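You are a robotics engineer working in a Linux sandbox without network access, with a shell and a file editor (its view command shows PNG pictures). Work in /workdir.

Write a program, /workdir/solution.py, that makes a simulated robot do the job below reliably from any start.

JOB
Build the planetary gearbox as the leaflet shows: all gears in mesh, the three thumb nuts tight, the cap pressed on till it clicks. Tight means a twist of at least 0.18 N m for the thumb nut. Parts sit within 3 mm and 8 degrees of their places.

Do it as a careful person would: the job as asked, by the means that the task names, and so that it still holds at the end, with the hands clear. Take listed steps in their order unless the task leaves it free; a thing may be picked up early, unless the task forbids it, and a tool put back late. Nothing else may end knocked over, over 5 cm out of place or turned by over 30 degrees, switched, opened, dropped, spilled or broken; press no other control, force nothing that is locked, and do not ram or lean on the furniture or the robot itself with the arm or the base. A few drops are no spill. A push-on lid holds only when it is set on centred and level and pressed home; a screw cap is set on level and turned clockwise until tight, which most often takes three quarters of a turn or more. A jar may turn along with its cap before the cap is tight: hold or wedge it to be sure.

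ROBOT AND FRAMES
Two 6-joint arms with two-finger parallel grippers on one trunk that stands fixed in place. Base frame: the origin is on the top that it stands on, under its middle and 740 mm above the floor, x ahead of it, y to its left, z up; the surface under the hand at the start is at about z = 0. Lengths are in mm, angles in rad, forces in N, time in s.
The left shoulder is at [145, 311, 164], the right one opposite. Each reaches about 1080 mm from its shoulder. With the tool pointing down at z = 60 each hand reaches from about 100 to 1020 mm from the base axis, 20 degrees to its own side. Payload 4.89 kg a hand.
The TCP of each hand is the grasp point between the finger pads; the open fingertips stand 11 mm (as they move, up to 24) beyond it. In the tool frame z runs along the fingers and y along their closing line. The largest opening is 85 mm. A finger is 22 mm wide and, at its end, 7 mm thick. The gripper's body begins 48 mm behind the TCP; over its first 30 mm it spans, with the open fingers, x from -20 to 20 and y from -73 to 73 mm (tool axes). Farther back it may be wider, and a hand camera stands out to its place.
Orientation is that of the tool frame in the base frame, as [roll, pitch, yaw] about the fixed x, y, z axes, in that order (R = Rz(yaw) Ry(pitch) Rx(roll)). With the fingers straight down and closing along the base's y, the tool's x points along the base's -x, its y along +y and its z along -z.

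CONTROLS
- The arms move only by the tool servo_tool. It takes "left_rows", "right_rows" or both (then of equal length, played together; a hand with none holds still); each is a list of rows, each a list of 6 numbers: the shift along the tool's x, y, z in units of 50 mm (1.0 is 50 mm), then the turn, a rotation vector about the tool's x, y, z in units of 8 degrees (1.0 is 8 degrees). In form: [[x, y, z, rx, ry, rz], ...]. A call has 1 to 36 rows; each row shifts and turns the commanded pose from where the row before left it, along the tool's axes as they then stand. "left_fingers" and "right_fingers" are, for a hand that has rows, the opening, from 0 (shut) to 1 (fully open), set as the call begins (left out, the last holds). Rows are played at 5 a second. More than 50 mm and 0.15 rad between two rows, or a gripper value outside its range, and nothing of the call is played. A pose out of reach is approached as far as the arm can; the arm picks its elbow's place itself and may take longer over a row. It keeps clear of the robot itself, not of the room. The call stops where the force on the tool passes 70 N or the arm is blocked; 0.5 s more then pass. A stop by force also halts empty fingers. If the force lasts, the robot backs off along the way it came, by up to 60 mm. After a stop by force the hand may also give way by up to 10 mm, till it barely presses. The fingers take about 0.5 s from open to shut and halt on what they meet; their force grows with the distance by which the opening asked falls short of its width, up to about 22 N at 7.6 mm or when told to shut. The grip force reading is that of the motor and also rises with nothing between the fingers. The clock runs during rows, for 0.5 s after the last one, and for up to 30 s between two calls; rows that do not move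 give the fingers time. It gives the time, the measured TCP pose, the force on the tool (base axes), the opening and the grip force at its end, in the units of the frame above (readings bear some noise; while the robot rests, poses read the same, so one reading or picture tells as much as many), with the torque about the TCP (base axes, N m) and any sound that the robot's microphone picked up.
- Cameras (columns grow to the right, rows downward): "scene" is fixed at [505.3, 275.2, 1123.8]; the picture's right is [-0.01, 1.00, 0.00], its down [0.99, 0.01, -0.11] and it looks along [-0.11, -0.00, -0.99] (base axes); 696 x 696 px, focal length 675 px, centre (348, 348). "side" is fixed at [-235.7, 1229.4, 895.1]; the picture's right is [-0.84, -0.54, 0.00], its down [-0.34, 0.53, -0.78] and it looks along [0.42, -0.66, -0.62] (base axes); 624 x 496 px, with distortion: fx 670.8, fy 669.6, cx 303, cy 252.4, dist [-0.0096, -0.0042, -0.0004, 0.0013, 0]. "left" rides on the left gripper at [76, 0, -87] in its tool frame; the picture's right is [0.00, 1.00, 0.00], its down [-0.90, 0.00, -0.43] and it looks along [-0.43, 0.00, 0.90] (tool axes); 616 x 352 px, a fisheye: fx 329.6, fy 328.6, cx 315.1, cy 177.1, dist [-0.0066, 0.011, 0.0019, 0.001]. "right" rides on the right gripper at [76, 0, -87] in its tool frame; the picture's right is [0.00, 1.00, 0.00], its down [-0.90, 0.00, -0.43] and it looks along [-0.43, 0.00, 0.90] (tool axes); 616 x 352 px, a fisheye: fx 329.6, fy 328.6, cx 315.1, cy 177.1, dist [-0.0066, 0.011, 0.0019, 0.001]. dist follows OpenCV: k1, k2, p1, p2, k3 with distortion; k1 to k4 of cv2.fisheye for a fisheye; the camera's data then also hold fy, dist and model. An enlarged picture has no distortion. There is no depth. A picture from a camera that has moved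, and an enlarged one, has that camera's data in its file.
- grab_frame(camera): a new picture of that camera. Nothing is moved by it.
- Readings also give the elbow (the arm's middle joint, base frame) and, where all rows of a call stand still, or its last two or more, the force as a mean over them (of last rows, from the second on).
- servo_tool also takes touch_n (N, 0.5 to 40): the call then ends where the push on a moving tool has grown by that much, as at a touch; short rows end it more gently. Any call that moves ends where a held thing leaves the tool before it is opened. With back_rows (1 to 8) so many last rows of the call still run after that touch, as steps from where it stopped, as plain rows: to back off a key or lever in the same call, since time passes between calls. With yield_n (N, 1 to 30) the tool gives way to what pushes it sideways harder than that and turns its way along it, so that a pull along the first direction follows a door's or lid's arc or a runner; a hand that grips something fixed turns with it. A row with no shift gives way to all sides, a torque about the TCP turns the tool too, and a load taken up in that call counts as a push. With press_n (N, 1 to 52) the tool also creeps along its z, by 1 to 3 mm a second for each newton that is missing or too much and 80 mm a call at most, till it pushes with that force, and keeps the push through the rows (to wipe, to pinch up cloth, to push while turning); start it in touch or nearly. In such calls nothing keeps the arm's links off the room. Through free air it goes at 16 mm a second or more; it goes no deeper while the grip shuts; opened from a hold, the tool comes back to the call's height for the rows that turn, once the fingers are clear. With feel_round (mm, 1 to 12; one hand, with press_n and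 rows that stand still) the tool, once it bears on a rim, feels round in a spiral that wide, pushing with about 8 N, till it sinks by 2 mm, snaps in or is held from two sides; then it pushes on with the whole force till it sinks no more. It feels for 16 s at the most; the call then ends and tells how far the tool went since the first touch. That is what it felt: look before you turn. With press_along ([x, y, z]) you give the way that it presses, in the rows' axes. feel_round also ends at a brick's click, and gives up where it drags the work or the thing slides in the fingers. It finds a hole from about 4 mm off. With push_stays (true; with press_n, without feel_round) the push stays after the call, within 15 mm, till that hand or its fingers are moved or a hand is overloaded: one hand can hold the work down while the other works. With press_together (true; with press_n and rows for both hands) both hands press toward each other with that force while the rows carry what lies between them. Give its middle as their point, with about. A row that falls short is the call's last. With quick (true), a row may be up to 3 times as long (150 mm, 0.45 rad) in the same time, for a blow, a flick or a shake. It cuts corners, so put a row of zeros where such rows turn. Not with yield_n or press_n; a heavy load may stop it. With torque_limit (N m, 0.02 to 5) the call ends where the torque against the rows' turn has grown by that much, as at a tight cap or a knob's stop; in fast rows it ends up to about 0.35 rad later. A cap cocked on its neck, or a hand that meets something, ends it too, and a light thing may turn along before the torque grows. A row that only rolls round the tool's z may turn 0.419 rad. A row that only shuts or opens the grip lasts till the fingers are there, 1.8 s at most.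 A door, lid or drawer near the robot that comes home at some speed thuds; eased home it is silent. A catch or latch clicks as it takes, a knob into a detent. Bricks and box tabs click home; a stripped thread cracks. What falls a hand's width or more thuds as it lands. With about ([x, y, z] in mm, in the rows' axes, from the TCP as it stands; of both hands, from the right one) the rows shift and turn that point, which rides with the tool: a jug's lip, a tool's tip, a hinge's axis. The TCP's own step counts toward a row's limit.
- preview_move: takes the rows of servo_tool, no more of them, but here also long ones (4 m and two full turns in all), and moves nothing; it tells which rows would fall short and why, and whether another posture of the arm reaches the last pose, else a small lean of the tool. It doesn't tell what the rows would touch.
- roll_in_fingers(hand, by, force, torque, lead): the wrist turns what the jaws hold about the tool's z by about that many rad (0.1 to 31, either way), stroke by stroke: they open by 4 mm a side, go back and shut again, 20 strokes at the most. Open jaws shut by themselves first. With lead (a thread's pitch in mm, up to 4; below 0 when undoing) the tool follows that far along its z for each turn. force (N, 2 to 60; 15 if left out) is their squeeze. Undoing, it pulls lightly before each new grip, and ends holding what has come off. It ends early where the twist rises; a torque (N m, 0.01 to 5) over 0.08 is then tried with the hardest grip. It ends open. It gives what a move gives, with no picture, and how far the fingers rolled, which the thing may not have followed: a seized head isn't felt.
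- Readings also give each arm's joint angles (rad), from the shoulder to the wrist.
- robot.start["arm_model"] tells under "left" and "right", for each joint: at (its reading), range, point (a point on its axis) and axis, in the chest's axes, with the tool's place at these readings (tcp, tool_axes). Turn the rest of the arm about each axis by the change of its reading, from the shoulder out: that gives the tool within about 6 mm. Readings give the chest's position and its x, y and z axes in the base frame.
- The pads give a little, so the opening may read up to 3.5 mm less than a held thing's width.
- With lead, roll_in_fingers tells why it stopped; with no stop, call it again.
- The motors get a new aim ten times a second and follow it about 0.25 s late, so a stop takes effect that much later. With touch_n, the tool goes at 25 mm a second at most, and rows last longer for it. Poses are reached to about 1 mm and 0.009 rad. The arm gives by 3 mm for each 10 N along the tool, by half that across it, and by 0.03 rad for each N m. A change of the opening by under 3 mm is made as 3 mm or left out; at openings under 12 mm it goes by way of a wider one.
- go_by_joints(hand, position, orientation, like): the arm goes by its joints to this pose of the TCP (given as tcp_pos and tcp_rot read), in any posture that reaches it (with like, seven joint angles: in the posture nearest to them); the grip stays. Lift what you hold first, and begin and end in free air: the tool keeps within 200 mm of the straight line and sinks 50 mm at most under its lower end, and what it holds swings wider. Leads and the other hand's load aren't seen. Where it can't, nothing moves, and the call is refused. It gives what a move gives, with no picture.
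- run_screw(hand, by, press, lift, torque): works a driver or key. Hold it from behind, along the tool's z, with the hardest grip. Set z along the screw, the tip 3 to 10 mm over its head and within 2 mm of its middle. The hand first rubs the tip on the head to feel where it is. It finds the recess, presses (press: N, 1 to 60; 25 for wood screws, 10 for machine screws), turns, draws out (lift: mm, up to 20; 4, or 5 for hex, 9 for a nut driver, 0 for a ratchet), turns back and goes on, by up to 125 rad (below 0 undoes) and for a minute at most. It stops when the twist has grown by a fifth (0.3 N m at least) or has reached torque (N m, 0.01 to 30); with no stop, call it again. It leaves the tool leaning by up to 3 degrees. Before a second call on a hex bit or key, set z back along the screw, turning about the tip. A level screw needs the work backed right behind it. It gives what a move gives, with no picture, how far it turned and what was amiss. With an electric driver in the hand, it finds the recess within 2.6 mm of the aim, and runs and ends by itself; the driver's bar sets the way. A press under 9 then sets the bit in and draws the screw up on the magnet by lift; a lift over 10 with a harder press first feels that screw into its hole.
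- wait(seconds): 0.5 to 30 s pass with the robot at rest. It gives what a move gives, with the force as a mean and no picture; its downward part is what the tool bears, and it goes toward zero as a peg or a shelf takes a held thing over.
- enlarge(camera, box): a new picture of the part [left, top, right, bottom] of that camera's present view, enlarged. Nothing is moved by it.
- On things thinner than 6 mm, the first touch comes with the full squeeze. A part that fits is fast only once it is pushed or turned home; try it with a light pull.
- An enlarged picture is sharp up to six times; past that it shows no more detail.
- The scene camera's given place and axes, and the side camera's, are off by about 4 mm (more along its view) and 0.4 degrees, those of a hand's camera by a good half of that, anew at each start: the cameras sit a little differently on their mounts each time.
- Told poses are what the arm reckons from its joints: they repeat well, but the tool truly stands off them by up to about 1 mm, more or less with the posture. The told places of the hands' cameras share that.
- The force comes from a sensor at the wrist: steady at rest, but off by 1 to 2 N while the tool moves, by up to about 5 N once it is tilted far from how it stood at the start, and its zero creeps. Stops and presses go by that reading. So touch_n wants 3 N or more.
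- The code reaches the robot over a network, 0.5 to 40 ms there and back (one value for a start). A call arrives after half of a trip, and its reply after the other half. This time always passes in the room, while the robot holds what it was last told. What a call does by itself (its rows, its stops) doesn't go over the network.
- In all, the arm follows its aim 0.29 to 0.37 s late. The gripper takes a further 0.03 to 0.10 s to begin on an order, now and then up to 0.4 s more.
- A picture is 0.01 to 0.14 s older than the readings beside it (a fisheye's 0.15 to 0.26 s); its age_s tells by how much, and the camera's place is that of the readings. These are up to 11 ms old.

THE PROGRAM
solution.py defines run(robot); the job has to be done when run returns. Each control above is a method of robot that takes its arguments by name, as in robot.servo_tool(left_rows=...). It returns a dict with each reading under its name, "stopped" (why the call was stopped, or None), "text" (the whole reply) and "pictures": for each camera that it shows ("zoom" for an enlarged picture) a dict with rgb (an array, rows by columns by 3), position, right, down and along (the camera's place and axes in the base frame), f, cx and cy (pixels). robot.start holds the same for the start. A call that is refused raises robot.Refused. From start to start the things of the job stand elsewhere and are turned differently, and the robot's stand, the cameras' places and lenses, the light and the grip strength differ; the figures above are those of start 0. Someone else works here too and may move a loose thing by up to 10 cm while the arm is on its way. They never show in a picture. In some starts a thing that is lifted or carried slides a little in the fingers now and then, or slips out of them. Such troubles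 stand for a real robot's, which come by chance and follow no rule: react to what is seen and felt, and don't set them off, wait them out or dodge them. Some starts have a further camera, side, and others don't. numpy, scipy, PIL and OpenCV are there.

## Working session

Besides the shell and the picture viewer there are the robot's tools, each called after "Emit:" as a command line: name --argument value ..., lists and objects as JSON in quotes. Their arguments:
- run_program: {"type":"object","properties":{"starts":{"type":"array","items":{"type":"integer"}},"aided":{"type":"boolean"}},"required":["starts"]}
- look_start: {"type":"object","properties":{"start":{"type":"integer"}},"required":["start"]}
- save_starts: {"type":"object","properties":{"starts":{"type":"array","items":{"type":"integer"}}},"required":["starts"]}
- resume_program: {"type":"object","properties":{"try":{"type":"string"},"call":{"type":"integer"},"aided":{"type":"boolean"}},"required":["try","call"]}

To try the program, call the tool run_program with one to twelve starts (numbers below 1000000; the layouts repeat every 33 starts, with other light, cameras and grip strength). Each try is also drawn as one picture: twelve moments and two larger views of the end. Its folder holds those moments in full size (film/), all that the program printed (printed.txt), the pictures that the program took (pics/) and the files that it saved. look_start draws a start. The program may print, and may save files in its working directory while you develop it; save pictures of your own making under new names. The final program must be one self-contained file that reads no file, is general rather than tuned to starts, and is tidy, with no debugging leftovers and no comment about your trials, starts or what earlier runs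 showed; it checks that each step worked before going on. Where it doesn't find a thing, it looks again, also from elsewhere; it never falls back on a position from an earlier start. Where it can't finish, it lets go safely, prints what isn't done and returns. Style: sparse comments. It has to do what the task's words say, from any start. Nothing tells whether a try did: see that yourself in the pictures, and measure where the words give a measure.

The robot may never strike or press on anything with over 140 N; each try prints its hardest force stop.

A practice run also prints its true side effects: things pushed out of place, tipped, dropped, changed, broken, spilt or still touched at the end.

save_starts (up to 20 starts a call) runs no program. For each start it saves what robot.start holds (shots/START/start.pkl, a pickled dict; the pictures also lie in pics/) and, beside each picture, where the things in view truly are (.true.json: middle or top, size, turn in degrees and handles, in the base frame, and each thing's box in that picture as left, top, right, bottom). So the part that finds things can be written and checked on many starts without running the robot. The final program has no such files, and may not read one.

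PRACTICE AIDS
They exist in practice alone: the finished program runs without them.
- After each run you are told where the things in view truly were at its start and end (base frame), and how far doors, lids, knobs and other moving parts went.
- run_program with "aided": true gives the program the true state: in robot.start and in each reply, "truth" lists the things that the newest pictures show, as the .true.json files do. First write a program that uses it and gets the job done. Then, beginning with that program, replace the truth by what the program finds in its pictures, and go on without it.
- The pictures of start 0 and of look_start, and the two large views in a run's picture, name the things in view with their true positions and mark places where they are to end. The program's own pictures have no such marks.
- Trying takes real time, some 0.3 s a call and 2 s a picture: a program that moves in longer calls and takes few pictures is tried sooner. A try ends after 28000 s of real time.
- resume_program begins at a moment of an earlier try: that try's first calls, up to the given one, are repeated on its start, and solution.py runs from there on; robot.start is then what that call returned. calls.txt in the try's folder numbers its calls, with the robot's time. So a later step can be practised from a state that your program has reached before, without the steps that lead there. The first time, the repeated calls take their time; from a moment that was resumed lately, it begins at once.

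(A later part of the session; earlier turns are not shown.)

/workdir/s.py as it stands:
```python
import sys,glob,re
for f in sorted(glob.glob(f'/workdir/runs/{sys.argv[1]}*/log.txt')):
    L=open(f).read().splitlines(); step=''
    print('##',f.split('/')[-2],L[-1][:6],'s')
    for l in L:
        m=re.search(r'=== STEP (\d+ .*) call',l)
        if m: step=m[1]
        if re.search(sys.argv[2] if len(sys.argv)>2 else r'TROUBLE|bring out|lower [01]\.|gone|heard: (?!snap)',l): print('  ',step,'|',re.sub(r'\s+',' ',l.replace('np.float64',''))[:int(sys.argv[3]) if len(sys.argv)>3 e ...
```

Emit:
run_program --starts '[0,3,4,6,8,10,21,22,24,25,26,28]'

```text
start 0: the program ran to its end; ended at 1327 s after 650 calls; force stops 0; side effects: none; picture: runs/017_start0/film.png
truly, at the start (base frame, mm): gearbox base middle [307.0, 279.0, 54.0], turned -91.0 degrees; ring gear middle [224.0, 482.0, 12.0], turned -71.0 degrees; ring gear middle [160.0, 670.0, 12.0], turned 177.0 degrees; output carrier middle [455.0, 352.0, 24.0], turned -24.0 degrees; middle carrier middle [638.0, 72.0, 20.0], turned 86.0 degrees; planet gear middle [470.0, -8.0, 9.0], turned 37.0 degrees; planet gear middle [192.0, 209.0, 9.0], turned 7.0 degrees; planet gear middle [177.0, 295.0, 9.0], turned 50.0 degrees; planet gear middle [485.0, 160.0, 9.0], turned -180.0 degrees; planet gear middle [496.0, 93.0, 9.0], turned 148.0 degrees; planet gear middle [478.0, 252.0, 9.0], turned -109.0 degrees; sun gear middle [138.0, -66.0, 28.0], turned 55.0 degrees; gearbox lid middle [392.0, 495.0, 8.0], turned 171.0 degrees; ball bearing middle [356.0, 609.0, 4.0], turned -177.0 degrees; ball bearing middle [439.0, 605.0, 4.0], turned 7.0 degrees; gearbox crank middle [99.0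, 161.0, 16.0], turned -12.0 degrees
truly, at the end (base frame, mm): gearbox base middle [306.0, 279.0, 54.0], turned -95.0 degrees; ring gear middle [298.0, 285.0, 83.0], turned 25.0 degrees; ring gear middle [297.0, 274.0, 59.0], turned 145.0 degrees; output carrier middle [304.0, 272.0, 45.0], turned 24.0 degrees; middle carrier middle [306.0, 285.0, 72.0], turned 143.0 degrees; planet gear middle [272.0, 282.0, 85.0], turned -165.0 degrees; planet gear middle [312.0, 251.0, 85.0], turned 102.0 degrees; planet gear middle [319.0, 302.0, 85.0], turned -103.0 degrees; planet gear middle [313.0, 252.0, 61.0], turned 100.0 degrees; planet gear middle [319.0, 303.0, 61.0], turned -18.0 degrees; planet gear middle [272.0, 282.0, 61.0], turned 10.0 degrees; sun gear middle [302.0, 279.0, 104.0], turned 135.0 degrees; gearbox lid middle [308.0, 278.0, 102.0], turned -95.0 degrees; ball bearing middle [301.0, 279.0, 43.0], turned 59.0 degrees; ball bearing middle [302.0, 279.0, 109.0], turned -163.0 degrees; gearbox crank middle [298.0, 263.0, 128.0], turned -106.0 degrees

start 3: the program ran to its end; ended at 1224 s after 641 calls; force stops 0; side effects: none; picture: runs/017_start3/film.png
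truly, at the start (base frame, mm): gearbox base middle [410.0, -6.0, 54.0], turned 21.0 degrees; ring gear middle [145.0, 111.0, 12.0], turned 33.0 degrees; ring gear middle [365.0, 326.0, 12.0], turned 153.0 degrees; output carrier middle [467.0, -175.0, 24.0], turned 60.0 degrees; middle carrier middle [357.0, -288.0, 20.0], turned 101.0 degrees; planet gear middle [254.0, -112.0, 9.0], turned -74.0 degrees; planet gear middle [108.0, -132.0, 9.0], turned -84.0 degrees; planet gear middle [38.0, -213.0, 9.0], turned 125.0 degrees; planet gear middle [430.0, -275.0, 9.0], turned -103.0 degrees; planet gear middle [165.0, -246.0, 9.0], turned 31.0 degrees; planet gear middle [245.0, -24.0, 9.0], turned -32.0 degrees; sun gear middle [260.0, -170.0, 28.0], turned 106.0 degrees; gearbox lid middle [629.0, 354.0, 8.0], turned -109.0 degrees; ball bearing middle [433.0, 183.0, 4.0], turned 71.0 degrees; ball bearing middle [318.0, 190.0, 4.0], turned -84.0 degrees; gearbox crank middle [229.0, -339.0, 16.0], turned -152.0 degrees
truly, at the end (base frame, mm): gearbox base middle [413.0, -7.0, 54.0], turned 19.0 degrees; ring gear middle [421.0, -13.0, 59.0], turned -101.0 degrees; ring gear middle [410.0, -17.0, 83.0], turned 139.0 degrees; output carrier middle [418.0, -19.0, 45.0], turned 23.0 degrees; middle carrier middle [418.0, -5.0, 72.0], turned 150.0 degrees; planet gear middle [385.0, -8.0, 61.0], turned -152.0 degrees; planet gear middle [433.0, 12.0, 61.0], turned -60.0 degrees; planet gear middle [385.0, -12.0, 85.0], turned 102.0 degrees; planet gear middle [429.0, 14.0, 85.0], turned -79.0 degrees; planet gear middle [430.0, -37.0, 85.0], turned -49.0 degrees; planet gear middle [426.0, -40.0, 61.0], turned 58.0 degrees; sun gear middle [415.0, -12.0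, 104.0], turned -24.0 degrees; gearbox lid middle [412.0, -5.0, 102.0], turned 19.0 degrees; ball bearing middle [415.0, -12.0, 109.0], turned -150.0 degrees; ball bearing middle [415.0, -12.0, 43.0], turned 88.0 degrees; gearbox crank middle [428.0, -2.0, 128.0], turned 37.0 degrees

start 4: the program ran to its end; ended at 1403 s after 649 calls; force stops 0; side effects: none; picture: runs/017_start4/film.png
truly, at the start (base frame, mm): gearbox base middle [317.0, 18.0, 54.0], turned -92.0 degrees; ring gear middle [182.0, 213.0, 12.0], turned -153.0 degrees; ring gear middle [256.0, 408.0, 12.0], turned -164.0 degrees; output carrier middle [421.0, 166.0, 24.0], turned 60.0 degrees; middle carrier middle [434.0, -182.0, 20.0], turned -174.0 degrees; planet gear middle [436.0, 62.0, 9.0], turned -79.0 degrees; planet gear middle [323.0, -343.0, 9.0], turned 175.0 degrees; planet gear middle [461.0, -68.0, 9.0], turned -25.0 degrees; planet gear middle [244.0, -222.0, 9.0], turned 126.0 degrees; planet gear middle [323.0, -186.0, 9.0], turned -20.0 degrees; planet gear middle [530.0, -195.0, 9.0], turned 3.0 degrees; sun gear middle [81.0, -152.0, 28.0], turned 62.0 degrees; gearbox lid middle [414.0, 294.0, 8.0], turned 89.0 degrees; ball bearing middle [380.0, 421.0, 4.0], turned -55.0 degrees; ball bearing middle [552.0, 360.0, 4.0], turned 152.0 degrees; gearbox crank middle [168.0, -366.0, 16.0], turned -109.0 degrees
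truly, at the end (base frame, mm): gearbox base middle [316.0, 15.0, 54.0], turned -94.0 degrees; ring gear middle [318.0, 15.0, 59.0], turned -94.0 degrees; ring gear middle [307.0, 10.0, 83.0], turned 146.0 degrees; output carrier middle [314.0, 9.0, 45.0], turned 27.0 degrees; middle carrier middle [304.0, 16.0, 72.0], turned -92.0 degrees; planet gear middle [282.0, 17.0, 85.0], turned 95.0 degrees; planet gear middle [328.0, 41.0, 61.0], turned 9.0 degrees; planet gear middle [327.0, 41.0, 85.0], turned 35.0 degrees; planet gear middle [281.0, 18.0, 61.0], turned 69.0 degrees; planet gear middle [325.0, -11.0, 61.0], turned 38.0 degrees; planet gear middle [326.0, -10.0, 85.0], turned 123.0 degrees; sun gear middle [312.0, 16.0, 104.0], turned 67.0 degrees; gearbox lid middle [308.0, 22.0, 102.0], turned 26.0 degrees; ball bearing middle [312.0, 16.0, 109.0], turned 179.0 degrees; ball bearing middle [311.0, 16.0, 43.0], turned -153.0 degrees; gearbox crank middle [304.0, 2.0, 128.0], turned -117.0 degrees

start 6: the program ran to its end; ended at 298 s after 286 calls; force stops 0; side effects: none; picture: runs/017_start6/film.png
truly, at the start (base frame, mm): gearbox base middle [312.0, -97.0, 54.0], turned 94.0 degrees; ring gear middle [143.0, 33.0, 12.0], turned -3.0 degrees; ring gear middle [620.0, 226.0, 12.0], turned -97.0 degrees; output carrier middle [396.0, -296.0, 24.0], turned 176.0 degrees; middle carrier middle [404.0, -579.0, 20.0], turned 107.0 degrees; planet gear middle [173.0, -104.0, 9.0], turned -119.0 degrees; planet gear middle [364.0, -381.0, 9.0], turned 8.0 degrees; planet gear middle [225.0, -230.0, 9.0], turned -138.0 degrees; planet gear middle [445.0, -414.0, 9.0], turned 92.0 degrees; planet gear middle [297.0, -390.0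, 9.0], turned -60.0 degrees; planet gear middle [540.0, -453.0, 9.0], turned -118.0 degrees; sun gear middle [302.0, -272.0, 28.0], turned 112.0 degrees; gearbox lid middle [354.0, 93.0, 8.0], turned -43.0 degrees; ball bearing middle [244.0, 280.0, 4.0], turned -161.0 degrees; ball bearing middle [265.0, 221.0, 4.0], turned -95.0 degrees; gearbox crank middle [471.0, -358.0, 16.0], turned -175.0 degrees
truly, at the end (base frame, mm): gearbox base middle [312.0, -97.0, 54.0], turned 94.0 degrees; ring gear middle [143.0, 33.0, 12.0], turned -3.0 degrees; ring gear middle [620.0, 226.0, 12.0], turned -97.0 degrees; output carrier middle [364.0, -379.0, 25.0], turned -32.0 degrees; middle carrier middle [404.0, -579.0, 20.0], turned 107.0 degrees; planet gear middle [173.0, -104.0, 9.0], turned -119.0 degrees; planet gear middle [347.0, -404.0, 9.0], turned 43.0 degrees; planet gear middle [225.0, -230.0, 9.0], turned -138.0 degrees; planet gear middle [445.0, -414.0, 9.0], turned 92.0 degrees; planet gear middle [297.0, -390.0, 9.0], turned -60.0 degrees; planet gear middle [540.0, -453.0, 9.0], turned -118.0 degrees; sun gear middle [302.0, -272.0, 28.0], turned 112.0 degrees; gearbox lid middle [354.0, 93.0, 8.0], turned -43.0 degrees; ball bearing middle [244.0, 280.0, 4.0], turned -161.0 degrees; ball bearing middle [317.0, -96.0, 43.0], turned -36.0 degrees; gearbox crank middle [471.0, -358.0, 16.0], turned -175.0 degrees
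Stopped because no output carrier was found. Not fitted: output carrier, ring, planet, planet, planet, middle carrier, ring, planet, planet, planet, sun, lid, bearing, nut, nut, nut, crank, cap

start 8: the program ran to its end; ended at 1309 s after 667 calls; force stops 0; side effects: none; picture: runs/017_start8/film.png
truly, at the start (base frame, mm): gearbox base middle [216.0, -38.0, 54.0], turned -85.0 degrees; ring gear middle [192.0, 135.0, 12.0], turned -90.0 degrees; ring gear middle [0.0, 228.0, 12.0], turned 173.0 degrees; output carrier middle [213.0, -333.0, 24.0], turned 94.0 degrees; middle carrier middle [332.0, -286.0, 20.0], turned -107.0 degrees; planet gear middle [186.0, -205.0, 9.0], turned -5.0 degrees; planet gear middle [287.0, -513.0, 9.0], turned -82.0 degrees; planet gear middle [218.0, -459.0, 9.0], turned -98.0 degrees; planet gear middle [64.0, 102.0, 9.0], turned 153.0 degrees; planet gear middle [251.0, -156.0, 9.0], turned -123.0 degrees; planet gear middle [55.0, -166.0, 9.0], turned 63.0 degrees; sun gear middle [408.0, -175.0, 28.0], turned -137.0 degrees; gearbox lid middle [366.0, 185.0, 8.0], turned -5.0 degrees; ball bearing middle [319.0, 366.0, 4.0], turned -120.0 degrees; ball bearing middle [435.0, 325.0, 4.0], turned 140.0 degrees; gearbox crank middle [99.0, -297.0, 16.0], turned -38.0 degrees
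truly, at the end (base frame, mm): gearbox base middle [214.0, -40.0, 54.0], turned -88.0 degrees; ring gear middle [215.0, -41.0, 59.0], turned -88.0 degrees; ring gear middle [216.0, -41.0, 83.0], turned -88.0 degrees; output carrier middle [201.0, -41.0, 45.0], turned -87.0 degrees; middle carrier middle [213.0, -47.0, 72.0], turned 34.0 degrees; planet gear middle [180.0, -43.0, 85.0], turned -17.0 degrees; planet gear middle [226.0, -65.0, 85.0], turned -18.0 degrees; planet gear middle [222.0, -14.0, 85.0], turned 103.0 degrees; planet gear middle [223.0, -14.0, 61.0], turned -164.0 degrees; planet gear middle [225.0, -66.0, 61.0], turned 105.0 degrees; planet gear middle [179.0, -42.0, 61.0], turned 47.0 degrees; sun gear middle [209.0, -41.0, 104.0], turned 41.0 degrees; gearbox lid middle [206.0, -47.0, 102.0], turned 152.0 degrees; ball bearing middle [209.0, -41.0, 109.0], turned 17.0 degrees; ball bearing middle [209.0, -41.0, 43.0], turned -154.0 degrees; gearbox crank middle [213.0, -57.0, 128.0], turned -79.0 degrees

start 10: the program ran to its end; ended at 1213 s after 650 calls; force stops 0; side effects: none; picture: runs/017_start10/film.png
truly, at the start (base frame, mm): gearbox base middle [320.0, 298.0, 54.0], turned -91.0 degrees; ring gear middle [292.0, 485.0, 12.0], turned -90.0 degrees; ring gear middle [127.0, 640.0, 12.0], turned 29.0 degrees; output carrier middle [165.0, 277.0, 24.0], turned -140.0 degrees; middle carrier middle [346.0, -139.0, 20.0], turned -173.0 degrees; planet gear middle [433.0, 7.0, 9.0], turned -9.0 degrees; planet gear middle [274.0, 156.0, 9.0], turned 92.0 degrees; planet gear middle [64.0, -68.0, 9.0], turned -146.0 degrees; planet gear middle [295.0, 79.0, 9.0], turned -146.0 degrees; planet gear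 middle [206.0, -155.0, 9.0], turned 170.0 degrees; planet gear middle [201.0, 146.0, 9.0], turned -16.0 degrees; sun gear middle [552.0, -50.0, 28.0], turned -176.0 degrees; gearbox lid middle [448.0, 521.0, 8.0], turned -30.0 degrees; ball bearing middle [181.0, 444.0, 4.0], turned -19.0 degrees; ball bearing middle [405.0, 684.0, 4.0], turned 120.0 degrees; gearbox crank middle [446.0, 207.0, 16.0], turned -34.0 degrees
truly, at the end (base frame, mm): gearbox base middle [321.0, 300.0, 54.0], turned -93.0 degrees; ring gear middle [313.0, 294.0, 59.0], turned 147.0 degrees; ring gear middle [312.0, 295.0, 83.0], turned 147.0 degrees; output carrier middle [320.0, 306.0, 45.0], turned 147.0 degrees; middle carrier middle [309.0, 301.0, 72.0], turned -91.0 degrees; planet gear middle [287.0, 301.0, 85.0], turned -141.0 degrees; planet gear middle [287.0, 302.0, 61.0], turned -108.0 degrees; planet gear middle [332.0, 326.0, 85.0], turned 129.0 degrees; planet gear middle [330.0, 274.0, 61.0], turned -49.0 degrees; planet gear middle [331.0, 274.0, 85.0], turned -113.0 degrees; planet gear middle [332.0, 325.0, 61.0], turned -169.0 degrees; sun gear middle [317.0, 300.0, 104.0], turned -27.0 degrees; gearbox lid middle [313.0, 294.0, 102.0], turned 147.0 degrees; ball bearing middle [316.0, 300.0, 43.0], turned -136.0 degrees; ball bearing middle [317.0, 300.0, 109.0], turned -171.0 degrees; gearbox crank middle [318.0, 284.0, 128.0], turned -88.0 degrees

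start 21: the program crashed; ended at 1223 s after 638 calls; force stops 1, the hardest at 73 N; side effects: gb lid is still touched; gb nut0 is still touched; picture: runs/017_start21/film.png
truly, at the start (base frame, mm): gearbox base middle [323.0, 220.0, 54.0], turned 169.0 degrees; ring gear middle [292.0, 385.0, 12.0], turned -90.0 degrees; ring gear middle [234.0, 548.0, 12.0], turned -92.0 degrees; output carrier middle [479.0, 44.0, 24.0], turned -13.0 degrees; middle carrier middle [133.0, 189.0, 20.0], turned 126.0 degrees; planet gear middle [237.0, -237.0, 9.0], turned -85.0 degrees; planet gear middle [574.0, -34.0, 9.0], turned -29.0 degrees; planet gear middle [327.0, -147.0, 9.0], turned 106.0 degrees; planet gear middle [505.0, 125.0, 9.0], turned -84.0 degrees; planet gear middle [166.0, 52.0, 9.0], turned 135.0 degrees; planet gear middle [120.0, -182.0, 9.0], turned -141.0 degrees; sun gear middle [89.0, 71.0, 28.0], turned -86.0 degrees; gearbox lid middle [461.0, 409.0, 8.0], turned -34.0 degrees; ball bearing middle [470.0, 549.0, 4.0], turned -38.0 degrees; ball bearing middle [557.0, 574.0, 4.0], turned 148.0 degrees; gearbox crank middle [423.0, -170.0, 16.0], turned 99.0 degrees
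truly, at the end (base frame, mm): gearbox base middle [139.0, -18.0, 54.0], turned 67.0 degrees; ring gear middle [137.0, -17.0, 59.0], turned 67.0 degrees; ring gear middle [144.0, -27.0, 82.0], turned -173.0 degrees; output carrier middle [150.0, -23.0, 45.0], turned 66.0 degrees; middle carrier middle [142.0, -13.0, 72.0], turned -175.0 degrees; planet gear middle [118.0, -38.0, 85.0], turned -67.0 degrees; planet gear middle [170.0, -33.0, 85.0], turned 26.0 degrees; planet gear middle [140.0, 9.0, 85.0], turned 173.0 degrees; planet gear middle [170.0, -32.0, 61.0], turned -66.0 degrees; planet gear middle [119.0, -38.0, 61.0], turned 142.0 degrees; planet gear middle [140.0, 9.0, 61.0], turned 112.0 degrees; sun gear middle [143.0, -21.0, 104.0], turned -59.0 degrees; gearbox lid middle [137.0, -17.0, 102.0], turned 67.0 degrees; ball bearing middle [143.0, -20.0, 43.0], turned 176.0 degrees; ball bearing middle [143.0, -20.0, 108.0], turned 112.0 degrees; gearbox crank middle [423.0, -170.0, 16.0], turned 99.0 degrees
Stopped because the nut does not sit in the fingers as it did. Not fitted: nut, crank, cap
Traceback (most recent call last):
  File "solution.py", line 1302, in approach
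    self.travel(arm, above, [pose], opening)
    ~~~~~~~~~~~^^^^^^^^^^^^^^^^^^^^^^^^^^^^^
  File "solution.py", line 1021, in travel
    raise Trouble(f'the {arm.name} arm did not get there: {arm.stopped}')
<run_path>.Trouble: the left arm did not get there: None

During handling of the above exception, another exception occurred:

Traceback (most recent call last):
  File "solution.py", line 1652, in run
    job.recover(True)
    ~~~~~~~~~~~^^^^^^
  File "solution.py", line 1621, in recover
    self.put_down(arm, arm)
    ~~~~~~~~~~~~~^^^^^^^^^^
  File "solution.py", line 1410, in put_down
    self.approach(arm, target, FREE_HEIGHT)
    ~~~~~~~~~~~~~^^^^^^^^^^^^^^^^^^^^^^^^^^
  File "solution.py", line 1306, in approach
    self.refuse(arm, pose)
    ~~~~~~~~~~~^^^^^^^^^^^
  File "solution.py", line 1296, in refuse
    raise Trouble(f'the {arm.name} arm cannot work there')
<run_path>.Trouble: the left arm cannot work there

start 22: the program ran to its end; ended at 540 s after 702 calls; force stops 0; side effects: none; picture: runs/017_start22/film.png
truly, at the start (base frame, mm): gearbox base middle [254.0, 73.0, 54.0], turned 89.0 degrees; ring gear middle [161.0, 234.0, 12.0], turned -175.0 degrees; ring gear middle [272.0, 416.0, 12.0], turned -123.0 degrees; output carrier middle [327.0, -171.0, 24.0], turned 170.0 degrees; middle carrier middle [277.0, -337.0, 20.0], turned 33.0 degrees; planet gear middle [161.0, -292.0, 9.0], turned -159.0 degrees; planet gear middle [116.0, 41.0, 9.0], turned -5.0 degrees; planet gear middle [193.0, -169.0, 9.0], turned -41.0 degrees; planet gear middle [23.0, -181.0, 9.0], turned -20.0 degrees; planet gear middle [406.0, -98.0, 9.0], turned 38.0 degrees; planet gear middle [161.0, -43.0, 9.0], turned -69.0 degrees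; sun gear middle [262.0, -233.0, 28.0], turned -47.0 degrees; gearbox lid middle [403.0, 241.0, 8.0], turned -180.0 degrees; ball bearing middle [507.0, 416.0, 4.0], turned 93.0 degrees; ball bearing middle [435.0, 422.0, 4.0], turned 59.0 degrees; gearbox crank middle [478.0, -237.0, 16.0], turned -96.0 degrees
truly, at the end (base frame, mm): gearbox base middle [254.0, 73.0, 54.0], turned 89.0 degrees; ring gear middle [161.0, 234.0, 12.0], turned -175.0 degrees; ring gear middle [272.0, 416.0, 12.0], turned -123.0 degrees; output carrier middle [327.0, -171.0, 24.0], turned 170.0 degrees; middle carrier middle [277.0, -337.0, 20.0], turned 33.0 degrees; planet gear middle [161.0, -292.0, 9.0], turned -159.0 degrees; planet gear middle [116.0, 41.0, 9.0], turned -5.0 degrees; planet gear middle [193.0, -169.0, 9.0], turned -41.0 degrees; planet gear middle [23.0, -181.0, 9.0], turned -20.0 degrees; planet gear middle [406.0, -98.0, 9.0], turned 38.0 degrees; planet gear middle [161.0, -43.0, 9.0], turned -69.0 degrees; sun gear middle [262.0, -233.0, 28.0], turned -47.0 degrees; gearbox lid middle [403.0, 241.0, 8.0], turned -180.0 degrees; ball bearing middle [507.0, 416.0, 4.0], turned 93.0 degrees; ball bearing middle [258.0, 73.0, 43.0], turned -123.0 degrees; gearbox crank middle [478.0, -237.0, 16.0], turned -96.0 degrees
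Stopped because no output carrier was found. Not fitted: output carrier, ring, planet, planet, planet, middle carrier, ring, planet, planet, planet, sun, lid, bearing, nut, nut, nut, crank, cap

start 24: the program ran to its end; ended at 327 s after 321 calls; force stops 0; side effects: none; picture: runs/017_start24/film.png
truly, at the start (base frame, mm): gearbox base middle [185.0, -49.0, 54.0], turned 161.0 degrees; ring gear middle [245.0, 144.0, 12.0], turned -84.0 degrees; ring gear middle [224.0, 316.0, 12.0], turned 44.0 degrees; output carrier middle [367.0, -88.0, 24.0], turned -178.0 degrees; middle carrier middle [234.0, -432.0, 20.0], turned -111.0 degrees; planet gear middle [400.0, -432.0, 9.0], turned -42.0 degrees; planet gear middle [142.0, -195.0, 9.0], turned -126.0 degrees; planet gear middle [416.0, -337.0, 9.0], turned -100.0 degrees; planet gear middle [443.0, -240.0, 9.0], turned -80.0 degrees; planet gear middle [514.0, -412.0, 9.0], turned 109.0 degrees; planet gear middle [244.0, -243.0, 9.0], turned 103.0 degrees; sun gear middle [468.0, -157.0, 28.0], turned -131.0 degrees; gearbox lid middle [409.0, 219.0, 8.0], turned -103.0 degrees; ball bearing middle [483.0, 16.0, 4.0], turned -174.0 degrees; ball bearing middle [578.0, 350.0, 4.0], turned -83.0 degrees; gearbox crank middle [450.0, -53.0, 16.0], turned 66.0 degrees
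truly, at the end (base frame, mm): gearbox base middle [185.0, -49.0, 54.0], turned 161.0 degrees; ring gear middle [245.0, 144.0, 12.0], turned -84.0 degrees; ring gear middle [224.0, 316.0, 12.0], turned 44.0 degrees; output carrier middle [336.0, -43.0, 24.0], turned 176.0 degrees; middle carrier middle [234.0, -432.0, 20.0], turned -111.0 degrees; planet gear middle [400.0, -432.0, 9.0], turned -42.0 degrees; planet gear middle [142.0, -195.0, 9.0], turned -126.0 degrees; planet gear middle [416.0, -337.0, 9.0], turned -100.0 degrees; planet gear middle [443.0, -240.0, 9.0], turned -80.0 degrees; planet gear middle [514.0, -412.0, 9.0], turned 109.0 degrees; planet gear middle [244.0, -243.0, 9.0], turned 103.0 degrees; sun gear middle [468.0, -157.0, 28.0], turned -131.0 degrees; gearbox lid middle [409.0, 219.0, 8.0], turned -103.0 degrees; ball bearing middle [187.0, -44.0, 43.0], turned 76.0 degrees; ball bearing middle [578.0, 350.0, 4.0], turned -83.0 degrees; gearbox crank middle [450.0, -53.0, 16.0], turned 66.0 degrees
Stopped because no output carrier was found. Not fitted: output carrier, ring, planet, planet, planet, middle carrier, ring, planet, planet, planet, sun, lid, bearing, nut, nut, nut, crank, cap

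start 25: the program ran to its end; ended at 1205 s after 647 calls; force stops 0; side effects: none; picture: runs/017_start25/film.png
truly, at the start (base frame, mm): gearbox base middle [311.0, 288.0, 54.0], turned -79.0 degrees; ring gear middle [261.0, 473.0, 12.0], turned -91.0 degrees; ring gear middle [306.0, 663.0, 12.0], turned -43.0 degrees; output carrier middle [81.0, 179.0, 24.0], turned 32.0 degrees; middle carrier middle [329.0, 7.0, 20.0], turned -69.0 degrees; planet gear middle [411.0, 73.0, 9.0], turned 164.0 degrees; planet gear middle [172.0, 193.0, 9.0], turned -13.0 degrees; planet gear middle [284.0, 119.0, 9.0], turned -145.0 degrees; planet gear middle [493.0, 221.0, 9.0], turned -162.0 degrees; planet gear middle [445.0, 278.0, 9.0], turned -13.0 degrees; planet gear middle [272.0, -92.0, 9.0], turned -128.0 degrees; sun gear middle [231.0, -6.0, 28.0], turned 142.0 degrees; gearbox lid middle [417.0, 501.0, 8.0], turned -20.0 degrees; ball bearing middle [442.0, 643.0, 4.0], turned 110.0 degrees; ball bearing middle [517.0, 695.0, 4.0], turned 33.0 degrees; gearbox crank middle [116.0, 83.0, 16.0], turned -118.0 degrees
truly, at the end (base frame, mm): gearbox base middle [309.0, 286.0, 54.0], turned -80.0 degrees; ring gear middle [300.0, 291.0, 59.0], turned 40.0 degrees; ring gear middle [311.0, 287.0, 83.0], turned -80.0 degrees; output carrier middle [306.0, 292.0, 45.0], turned 161.0 degrees; middle carrier middle [309.0, 280.0, 72.0], turned 44.0 degrees; planet gear middle [275.0, 278.0, 85.0], turned -44.0 degrees; planet gear middle [312.0, 314.0, 85.0], turned -134.0 degrees; planet gear middle [275.0, 280.0, 61.0], turned -157.0 degrees; planet gear middle [314.0, 313.0, 61.0], turned 114.0 degrees; planet gear middle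 [324.0, 262.0, 61.0], turned 84.0 degrees; planet gear middle [325.0, 264.0, 85.0], turned 168.0 degrees; sun gear middle [304.0, 285.0, 104.0], turned -2.0 degrees; gearbox lid middle [301.0, 279.0, 102.0], turned 160.0 degrees; ball bearing middle [304.0, 285.0, 43.0], turned -6.0 degrees; ball bearing middle [304.0, 285.0, 109.0], turned -91.0 degrees; gearbox crank middle [313.0, 271.0, 128.0], turned -58.0 degrees

start 26: the program ran to its end; ended at 1393 s after 704 calls; force stops 0; side effects: none; picture: runs/017_start26/film.png
truly, at the start (base frame, mm): gearbox base middle [320.0, -100.0, 54.0], turned -90.0 degrees; ring gear middle [282.0, 81.0, 12.0], turned -84.0 degrees; ring gear middle [221.0, 264.0, 12.0], turned -89.0 degrees; output carrier middle [407.0, -224.0, 24.0], turned 7.0 degrees; middle carrier middle [488.0, -54.0, 20.0], turned 68.0 degrees; planet gear middle [330.0, -361.0, 9.0], turned -113.0 degrees; planet gear middle [550.0, -470.0, 9.0], turned -1.0 degrees; planet gear middle [362.0, -450.0, 9.0], turned -120.0 degrees; planet gear middle [93.0, -295.0, 9.0], turned 13.0 degrees; planet gear middle [226.0, -429.0, 9.0], turned 125.0 degrees; planet gear middle [204.0, -511.0, 9.0], turned 174.0 degrees; sun gear middle [502.0, -264.0, 28.0], turned -37.0 degrees; gearbox lid middle [447.0, 117.0, 8.0], turned -27.0 degrees; ball bearing middle [415.0, 311.0, 4.0], turned 136.0 degrees; ball bearing middle [631.0, 206.0, 4.0], turned 73.0 degrees; gearbox crank middle [100.0, -539.0, 16.0], turned 12.0 degrees
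truly, at the end (base frame, mm): gearbox base middle [318.0, -99.0, 54.0], turned -95.0 degrees; ring gear middle [309.0, -103.0, 59.0], turned 145.0 degrees; ring gear middle [309.0, -92.0, 83.0], turned 25.0 degrees; output carrier middle [317.0, -92.0, 45.0], turned 145.0 degrees; middle carrier middle [305.0, -98.0, 72.0], turned -95.0 degrees; planet gear middle [283.0, -95.0, 61.0], turned 40.0 degrees; planet gear middle [329.0, -74.0, 85.0], turned -140.0 degrees; planet gear middle [325.0, -125.0, 61.0], turned 162.0 degrees; planet gear middle [325.0, -125.0, 85.0], turned 100.0 degrees; planet gear middle [329.0, -74.0, 61.0], turned -19.0 degrees; planet gear middle [282.0, -96.0, 85.0], turned 130.0 degrees; sun gear middle [312.0, -98.0, 104.0], turned 27.0 degrees; gearbox lid middle [309.0, -92.0, 102.0], turned 25.0 degrees; ball bearing middle [313.0, -98.0, 43.0], turned -69.0 degrees; ball bearing middle [313.0, -98.0, 109.0], turned 122.0 degrees; gearbox crank middle [312.0, -114.0, 128.0], turned -90.0 degrees

start 28: the program ran to its end; ended at 338 s after 252 calls; force stops 0; side effects: none; picture: runs/017_start28/film.png
truly, at the start (base frame, mm): gearbox base middle [192.0, -32.0, 54.0], turned 171.0 degrees; ring gear middle [260.0, 133.0, 12.0], turned -89.0 degrees; ring gear middle [194.0, 283.0, 12.0], turned -178.0 degrees; output carrier middle [369.0, -281.0, 24.0], turned -96.0 degrees; middle carrier middle [32.0, -279.0, 20.0], turned -52.0 degrees; planet gear middle [337.0, 21.0, 9.0], turned -117.0 degrees; planet gear middle [422.0, -90.0, 9.0], turned 158.0 degrees; planet gear middle [230.0, -184.0, 9.0], turned -66.0 degrees; planet gear middle [504.0, -294.0, 9.0], turned 91.0 degrees; planet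 gear middle [130.0, -171.0, 9.0], turned 70.0 degrees; planet gear middle [231.0, -382.0, 9.0], turned -112.0 degrees; sun gear middle [205.0, -319.0, 28.0], turned -30.0 degrees; gearbox lid middle [434.0, 182.0, 8.0], turned -32.0 degrees; ball bearing middle [576.0, 323.0, 4.0], turned 129.0 degrees; ball bearing middle [295.0, 238.0, 4.0], turned -132.0 degrees; gearbox crank middle [486.0, -216.0, 16.0], turned -104.0 degrees
truly, at the end (base frame, mm): gearbox base middle [192.0, -32.0, 54.0], turned 171.0 degrees; ring gear middle [260.0, 133.0, 12.0], turned -89.0 degrees; ring gear middle [194.0, 283.0, 12.0], turned -178.0 degrees; output carrier middle [294.0, -285.0, 24.0], turned -122.0 degrees; middle carrier middle [32.0, -279.0, 20.0], turned -52.0 degrees; planet gear middle [337.0, 21.0, 9.0], turned -117.0 degrees; planet gear middle [422.0, -90.0, 9.0], turned 158.0 degrees; planet gear middle [230.0, -184.0, 9.0], turned -66.0 degrees; planet gear middle [504.0, -294.0, 9.0], turned 91.0 degrees; planet gear middle [130.0, -171.0, 9.0], turned 70.0 degrees; planet gear middle [231.0, -382.0, 9.0], turned -112.0 degrees; sun gear middle [205.0, -319.0, 28.0], turned -30.0 degrees; gearbox lid middle [434.0, 182.0, 8.0], turned -32.0 degrees; ball bearing middle [576.0, 323.0, 4.0], turned 129.0 degrees; ball bearing middle [193.0, -27.0, 43.0], turned 176.0 degrees; gearbox crank middle [486.0, -216.0, 16.0], turned -104.0 degrees
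Stopped because no output carrier was found. Not fitted: output carrier, ring, planet, planet, planet, middle carrier, ring, planet, planet, planet, sun, lid, bearing, nut, nut, nut, crank, cap
```

```bash
cd /workdir; python3 s.py 017 'TROUBLE|leant|passed its|gone|lower 1\.|heard: (?!snap|thud)' 150
```

```text
## 017_start0  3075  s
   0 bearing |  309 gone crank [ 83.43 159.12 -0.04]
   7 ring |  756 TROUBLE the right arm cannot work there
## 017_start10  2465  s
   4 planet |  639 TROUBLE the left arm did not get there: stopped in row 12 (left hand): the held thing left the tool; the commanded pose is now the measured one
   8 planet |  901 TROUBLE the left arm did not get there: stopped in row 15 (left hand): the held thing left the tool; the commanded pose is now the measured one
## 017_start21  3530  s
   0 bearing |  347 gone cap [362.84 -38.36 -0.01]
   1 output carrier |  495 lower 1.2 left [0.13 0.03 3.28]
   1 output carrier |  507 lower 1.8 left [0.33 0.23 3.18]
   1 output carrier |  507 TROUBLE the output carrier did not go in
   16 nut |  2620 TROUBLE the gearbox is not where it was
   16 nut |  2677 TROUBLE the nut does not sit in the fingers as it did
   16 nut |  2751 TROUBLE the left arm cannot work there
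   16 nut |  2860 TROUBLE the gearbox is not where it was
   16 nut |  2959 TROUBLE the gearbox is not where it was
   16 nut |  3039 play left 10 {} [173. 80.6 121.2] err [-0.35 5.34 22.43] F [1.7 0.9 1.7] w 25.2 stopped in row 10 (left hand): the force on the tool passed its 
   16 nut |  3039 TROUBLE the left arm cannot work there
   16 nut |  3165 TROUBLE the gearbox is not where it was
   16 nut |  3215 TROUBLE the nut does not sit in the fingers as it did
   16 nut |  3298 TROUBLE the left arm cannot work there
   16 nut |  3436 TROUBLE the nut does not sit in the fingers as it did
## 017_start22  1562  s
    |  221 gone bearing [441.26 397.56 -0.02]
    |  221 gone bearing [513.15 391.3 -0.02]
    |  268 gone cap [ 471.86 -371.5 0.01]
    |  388 gone planet [ 198.65 -193.03 0.01]
    |  388 gone planet [ 412.91 -122.69 0.01]
    |  388 gone nut [283.58 182.47 -0.01]
    |  388 gone nut [411.41 -43.42 0. ]
    |  388 gone bearing [441.31 397.59 -0.02]
    |  388 gone bearing [513.15 391.3 -0.02]
    |  436 gone cap [ 471.87 -371.5 0.01]
    |  436 gone nut [ 192.31 -432.52 0.02]
    |  436 gone nut [411.41 -43.42 0. ]
    |  467 gone bearing [441.32 397.61 -0.02]
    |  467 gone bearing [513.14 391.3 -0.02]
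    |  467 gone nut [411.42 -43.41 0. ]
    |  504 gone cap [ 471.86 -371.49 0.01]
    |  504 gone nut [411.42 -43.41 0. ]
    |  542 gone bearing [441.32 397.6 -0.02]
    |  542 gone nut [411.41 -43.42 0. ]
    |  542 gone cap [ 471.86 -371.49 0.01]
    |  584 gone planet [ 198.65 -193.05 0.01]
    |  584 gone planet [ 412.91 -122.66 0.01]
    |  584 gone bearing [513.13 391.31 -0.02]
    |  584 gone nut [283.58 182.47 -0.01]
    |  584 gone bearing [441.26 397.55 -0.02]
    |  584 gone nut [411.42 -43.41 0. ]
    |  584 gone cap [ 471.86 -371.5 0.01]
    |  637 gone planet [ 412.91 -122.67 0. ]
    |  637 gone bearing [441.26 397.56 -0.02]
    |  637 gone bearing [513.03 391.21 -0.01]
    |  637 gone nut [283.58 182.47 -0.01]
    |  637 gone nut [411.41 -43.41 0. ]
    |  676 gone cap [ 471.86 -371.5 0.01]
    |  676 gone nut [411.41 -43.42 0. ]
    |  709 gone planet [ 198.65 -193.02 0.01]
    |  709 gone planet [ 412.91 -122.67 0.01]
    |  709 gone bearing [513.03 391.22 -0.01]
    |  709 gone nut [283.59 182.48 -0.01]
    |  709 gone nut [411.42 -43.42 0. ]
    |  743 gone nut [ 192.3 -432.51 0.02]
    |  743 gone cap [ 471.86 -371.5 0.01]
    |  743 gone nut [411.42 -43.42 0. ]
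    |  781 gone nut [283.59 182.47 -0.01]
    |  814 gone nut [ 192.3 -432.51 0.02]
    |  814 gone nut [411.42 -43.41 0. ]
    |  814 gone cap [ 471.83 -371.51 0.01]
    |  847 gone bearing [441.27 397.56 -0.02]
    |  847 gone bearing [513.03 391.21 -0.01]
    |  847 gone nut [283.59 182.47 -0.01]
    |  877 gone nut [ 192.29 -432.5 0.02]
    |  877 gone cap [ 471.85 -371.5 0.01]
   0 bearing |  964 gone bearing [441.26 397.56 -0.02]
   0 bearing |  964 gone bearing [513.03 391.23 -0.01]
   0 bearing |  965 TROUBLE the bearing has been moved
   1 output carrier |  1095 gone cap [ 471.86 -371.5 0.01]
   1 output carrier |  1123 gone bearing [513.04 391.2 -0.01]
   1 output carrier |  1182 gone nut [411.41 -43.42 0. ]
   1 output carrier |  1182 gone nut [283.58 182.47 -0.01]
   1 output carrier |  1214 gone planet [ 412.92 -122.68 0.01]
   1 output carrier |  1214 gone cap [ 471.87 -371.5 0.01]
   1 output carrier |  1214 gone nut [ 192.31 -432.52 0.02]
   1 output carrier |  1214 gone nut [411.41 -43.42 0. ]
   1 output carrier |  1242 gone bearing [513.15 391.29 -0.02]
   1 output carrier |  1242 gone nut [411.41 -43.41 0. ]
   1 output carrier |  1270 gone cap [ 471.87 -371.5 0.01]
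   1 output carrier |  1270 gone nut [411.42 -43.42 0. ]
   1 output carrier |  1303 gone bearing [513.14 391.31 -0.02]
   1 output carrier |  1303 gone nut [411.41 -43.42 0. ]
   1 output carrier |  1303 gone cap [ 471.86 -371.49 0.01]
   1 output carrier |  1339 gone nut [411.41 -43.42 0. ]
   1 output carrier |  1339 gone cap [ 471.85 -371.5 0.01]
   1 output carrier |  1375 gone nut [411.41 -43.42 0. ]
   1 output carrier |  1403 gone cap [ 471.86 -371.5 0.01]
   1 output carrier |  1403 gone nut [411.42 -43.41 0. ]
   1 output carrier |  1428 gone nut [283.59 182.47 -0.01]
   1 output carrier |  1428 gone bearing [513.04 391.21 -0.02]
   1 output carrier |  1428 gone nut [411.41 -43.42 0. ]
   1 output carrier |  1454 gone planet [ 412.91 -122.66 0.01]
   1 output carrier |  1454 gone nut [ 192.3 -432.51 0.02]
   1 output carrier |  1454 gone cap [ 471.87 -371.49 0.01]
   1 output carrier |  1454 gone nut [411.42 -43.41 0. ]
   1 output carrier |  1481 gone nut [283.59 182.47 -0.01]
   1 output carrier |  1503 gone nut [ 192.3 -432.52 0.02]
   1 output carrier |  1503 gone nut [411.42 -43.41 0. ]
   1 output carrier |  1503 gone cap [ 471.83 -371.51 0.01]
   1 output carrier |  1533 gone bearing [513.04 391.22 -0.02]
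   1 output carrier |  1533 gone nut [283.59 182.47 -0.01]
   1 output carrier |  1557 gone nut [ 192.3 -432.5 0.02]
   1 output carrier |  1557 gone cap [ 471.85 -371.49 0.01]
   1 output carrier |  1562 TROUBLE no output carrier was found
## 017_start24   882  s
   1 output carrier |  356 gone output carrier [364.81 -98.48 -0.01]
   1 output carrier |  359 TROUBLE the output carrier has been moved
   1 output carrier |  545 gone holder [ 372.05 -199.61 0.02]
   1 output carrier |  545 gone cap [ 520.7 -333.35 0.02]
   1 output carrier |  764 gone planet [ 398.26 -440.36 0.01]
   1 output carrier |  882 TROUBLE no output carrier was found
## 017_start25  2485  s
   0 bearing |  261 TROUBLE the left arm cannot work there
   0 bearing |  326 play left 13 {'touch_n': 6} [467.9 35.6 64. ] err [-0.75 -0.28 26.03] F [0.1 0. 0.2] w 27.6 stopped in row 11 (left hand): the arm was blocked (f
   0 bearing |  328 play left 26 {'touch_n': 4} [467.8 35.4 63.8] err [-0.85 -0.48 38.63] F [0.1 0.3 0.3] w 27.6 stopped in row 4 (left hand): the arm was blocked (f
   0 bearing |  344 TROUBLE the bearing has been moved
   2 ring |  489 TROUBLE the ring is not where it was seen
   2 ring |  495 TROUBLE the right arm cannot work there
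   2 ring |  495 TROUBLE the right arm cannot work there
   7 ring |  796 TROUBLE the ring has been moved
## 017_start26  2779  s
   2 ring |  403 gone lid [439.67 108.18 0.12]
   10 planet |  1050 TROUBLE the right arm did not get there: stopped in row 7 (right hand): the held thing left the tool; the commanded pose is now the measured one
   10 planet |  1110 gone cap [ 170.18 -158.16 -0. ]
   14 nut |  1355 gone nut [ 293.88 -470.8 0.02]
## 017_start28   771  s
   0 bearing |  307 TROUBLE the bearing could not be lifted: stopped in row 9 (left hand): the held thing left the tool; the commanded pose is now the measured one
   1 output carrier |  420 TROUBLE the output carrier is not where it was seen
   1 output carrier |  771 TROUBLE no output carrier was found
## 017_start3  2555  s
    |  103 gone nut [ 568.47 -275.83 -0.01]
   4 planet |  657 lower 1.2 left [-0.39 -0.41 -1.31]
   5 planet |  689 TROUBLE the planet is not where it was seen
   12 lid |  1120 TROUBLE the left arm cannot work there
   12 lid |  1179 gone nut [177.23 -61.03 -0.05]
## 017_start4  3207  s
   0 bearing |  246 TROUBLE the bearing is not where it was seen
   17 crank |  2915 TROUBLE the left arm cannot work there
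   17 crank |  2924 TROUBLE the right arm cannot work there
   17 crank |  2928 TROUBLE the right arm cannot work there
   18 cap |  3067 TROUBLE the right arm cannot work there
   18 cap |  3073 TROUBLE the right arm cannot work there
   18 cap |  3075 TROUBLE the right arm cannot work there
## 017_start6   778  s
   1 output carrier |  334 gone output carrier [ 397.26 -303.17 0.07]
   1 output carrier |  334 TROUBLE the output carrier has been moved
   1 output carrier |  495 gone nut [ 467.24 -193.68 -0.01]
   1 output carrier |  634 gone planet [ 299.13 -391.41 0.01]
   1 output carrier |  778 TROUBLE no output carrier was found
## 017_start8  2756  s
   17 crank |  2503 gone crank [ 399.66 -399.56 0.94]
   17 crank |  2503 TROUBLE the crank has been moved
   17 crank |  2524 TROUBLE the crank has been moved
```

View /workdir/runs/017_start21/film.png

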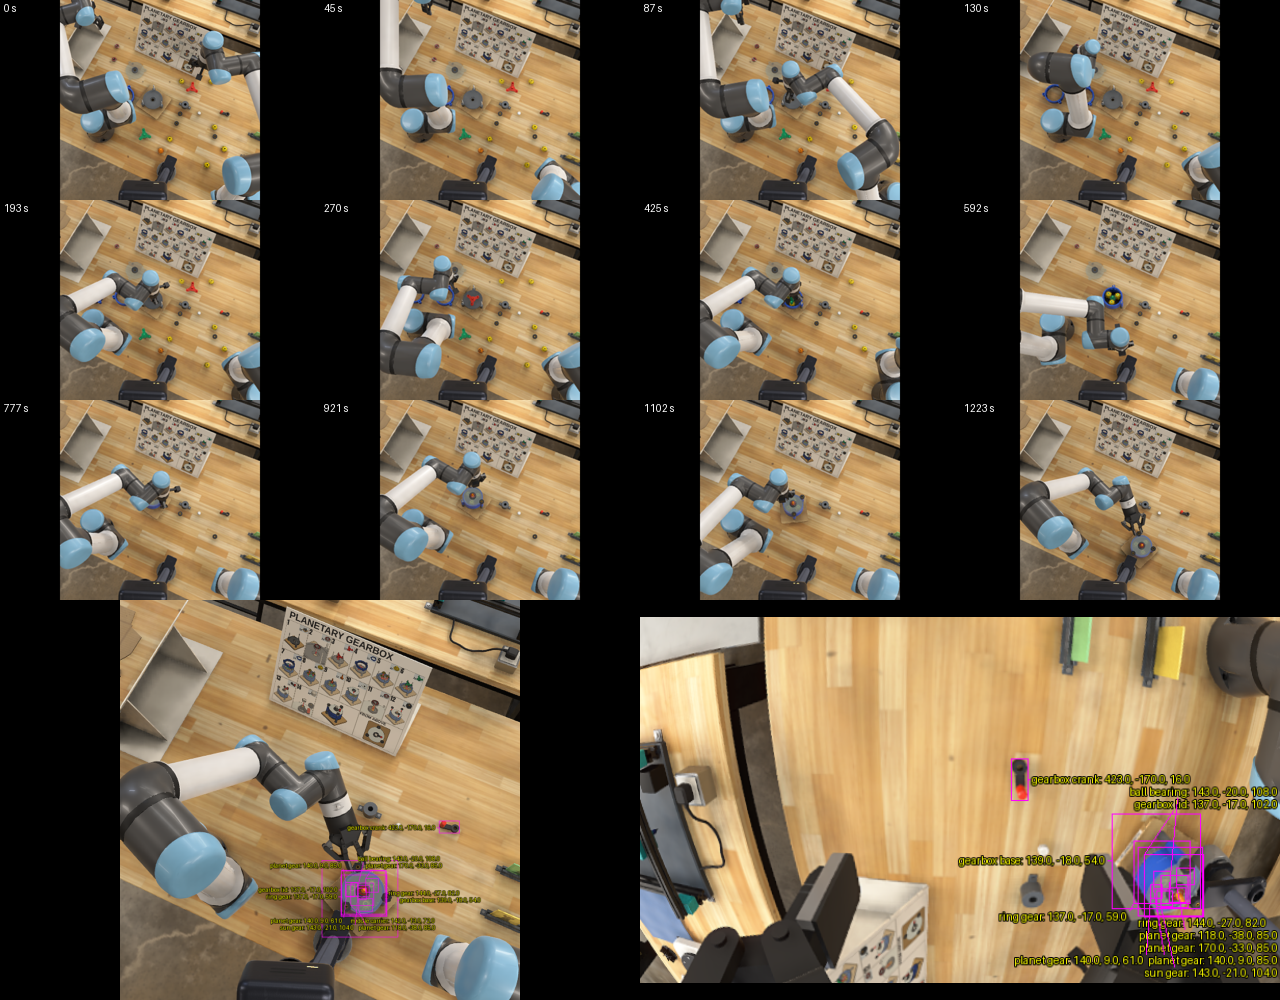

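```bash
cd /workdir && awk '/=== STEP 15/,0' runs/017_start21/log.txt | grep -v 'play left [0-9]* {.\(torque_limit\|left_fingers.: 0.0\|left_fingers.: 0.38\)' | grep -v 'play left 1[0-9] {} ' | sed 's/np.float64//g; s/  */ /g' | cut -c1-210 | head -50
```

```text
 1614 === STEP 15 nut call 482
 1614 fetch nut left [317.07 59.58 0. ] cost 0.1 unavoidable 0.07 [(0.1), (0.2), (0.36), (0.27)]
 1614 travel left [317.06 59.55 98.57] yaw 42.58 extra 0.0 15
 1619 play left 17 {'left_fingers': 0.44} [316.6 59.5 98.1] err [-0.46 -0.05 -0.47] F [0.3 0.7 0.7] w 37.2 
 1623 locate 193 nut 0.94 0.94 moved [ 1.22 -4. -0.24] free z -0.31 tilt 0.11 [318.29 55.58 -0.24] 20.12
 1627 play left 15 {'touch_n': 6} [318.6 55.9 50.6] err [0.31 0.32 0.26] F [0.1 0.6 0.7] w 37.2 
 1629 locate 194 nut 0.95 0.94 moved [0.07 0.25 0.16] free z -0.04 tilt 0.18 [318.36 55.83 -0.08] 20.1
 1632 play left 8 {'touch_n': 6} [318.8 55.7 31.8] err [ 0.44 -0.13 0.31] F [-0.2 0.5 1.1] w 37.2 
 1638 play left 9 {} [318.5 55.9 107.2] err [0.02 0.11 0.64] F [0.1 0.4 0.2] w 25.6 
 1640 hold 195 nut 0.9 0.9 [-0.12 -0.1 0.23 -0.04 -0.01 0.04] [-0.17 -0.1 0.31 -0.08 -0.06 0.02]
 1640 travel left [379.65 243.79 180.8 ] yaw 176.32 extra 0.0 30
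 1652 play left 32 {} [379.5 244. 180.9] err [-0.15 0.21 0.1 ] F [0. 0.3 0.4] w 25.6 
 1655 hold 196 nut 0.84 0.84 [-0.04 0. 0.08 -0.06 -0. -0.02] [-0.06 0.01 0.11 -0.12 -0.02 -0.05]
 1658 gearbox 197 0.83 [323.53 223.77 0.22] 168.97 moved [ 0.31 -0.47 0.02]
 1661 play left 4 {} [379.5 243.3 146.1] err [-0.4 -0.14 0.19] F [0.1 0.7 0.9] w 25.6 
 1666 play left 4 {'touch_n': 9} [379.6 243.1 138.2] err [-0.3 -0.34 0.19] F [0.3 0.8 1.2] w 25.6 
 1666 lower 0 left [-0.3 -0.34 -0.61]
 1674 play left 7 {'touch_n': 4} [380. 243.4 137.3] err [ 0.1 -0.04 5.99] F [0.2 0.9 1.3] w 25.6 stopped in row 4 (left hand): the force on the tool changed by as much as was asked; the commanded pose now lies 
 1674 nut on [ 0.1 -0.04 5.99]
 1674 range -135.0 135.0
 1971 roll [380.4 243.9 131.3] 100.9 the twist at the wrist rose to the torque asked for fingers rolled: 2.81 | strokes: 3 | stopped: the twist at the wrist rose to the torque asked for
 1973 play left 4 {'left_fingers': 0.3635294117647059} [380.4 243.9 131.3] err [0. 0. 0.] F [0.1 1. 0.6] w 31.2 
 1975 play left 8 {} [380.3 243.7 181.8] err [-0.1 -0.2 0.5] F [0.2 1. 0.2] w 31.2 
 1977 gearbox 198 0.79 [323.94 223.33 0.09] 168.53 moved [ 0.4 -0.45 -0.12]
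 1978 inspect 199 nut 0.89 [-0.22 0.34 -0. ] [-0.18 -0.09 13.97]
 1978 === STEP 16 nut call 536
 1979 fetch nut left [ 276.27 -162.11 -0.01] cost 0.2 unavoidable 0.04 [(0.2), (0.28)]
 1979 travel left [ 276.27 -162.11 98.57] yaw 67.49 extra 0.0 15
 1982 play left 17 {'left_fingers': 0.44} [ 278.1 -162.5 99.2] err [ 1.83 -0.39 0.63] F [0.3 1.4 0.6] w 37.2 
 1985 locate 201 nut 0.92 0.92 moved [ 1.41 -4.45 -0.08] free z -0.12 tilt 0.07 [ 277.69 -166.56 -0.08] 45.14
 1988 play left 15 {'touch_n': 6} [ 279.1 -167. 50. ] err [ 1.41 -0.44 -0.49] F [0.2 1.3 1.3] w 37.2 
 1989 locate 202 nut 0.92 0.92 moved [-0.28 0.29 -0.23] free z -0.38 tilt 0.04 [ 277.4 -166.27 -0.31] 45.13
 1991 play left 8 {'touch_n': 6} [ 278. -166.9 31. ] err [ 0.6 -0.63 -0.26] F [0.3 0.7 0.6] w 37.2 
 1996 play left 9 {} [ 278. -166.4 106.6] err [0.43 0.05 0.43] F [-0.1 1. 0.3] w 25.6 
 1998 hold 203 nut 0.83 0.83 [-0.21 -0.07 0.02 0.17 -0.06 -0.01] [-0.23 -0.08 0.04 0.35 -0.08 0.06]
 1998 travel left [278.82 263.19 179.93] yaw -78.88 extra 0.0 42
 2006 play left 36 {} [278.3 234.1 174.5] err [-0.44 0.21 -0.4 ] F [0. 0.7 1. ] w 25.6 
 2009 play left 8 {} [278.4 263.5 179.3] err [-0.42 0.31 -0.63] F [0.4 0.6 0.7] w 25.6 
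 2011 hold 204 nut 0.85 0.85 [ 0.09 0.01 -0.11 0.09 0.05 0.03] [ 0.12 0.01 -0.16 0.19 0.09 0.08]
 2013 gearbox 205 0.85 [324.08 223.75 0.09] 168.35 moved [ 0.15 0.42 -0.01]
 2015 play left 4 {} [278.7 263.4 144.6] err [-0.43 -0.43 -0.21] F [-0.2 0.9 1.1] w 25.6 
 2018 play left 4 {'touch_n': 9} [278.3 263.8 136.1] err [-0.83 -0.03 -0.81] F [-2. 3. 1.3] w 25.6 
 2018 lower 0 left [-0.83 -0.03 -1.61]
 2023 play left 7 {'touch_n': 4} [278.2 263.8 136.1] err [-0.93 -0.03 5.89] F [0.2 1.1 1.2] w 25.6 stopped in row 4 (left hand): the force on the tool changed by as much as was asked; the commanded pose now lie
 2023 nut on [-0.93 -0.03 5.89]
 2023 range -45.0 270.0
 2214 play left 7 {} [279. 263.6 130.5] err [ 0.08 -0.25 -0.1 ] F [0.1 0.9 0.6] w 33.2 
 2312 roll [277.5 264.3 129.6] 83.71 None fingers rolled: 4.992 | strokes: 4
 2453 roll [283. 262.1 130.7] 30.48 None fingers rolled: 3.002 | strokes: 3
 2605 roll [284. 261.3 131.9] 88.18 the twist at the wrist rose to the torque asked for fingers rolled: 1.815 | strokes: 4 | stopped: the twist at the wrist rose to the torque asked for
```

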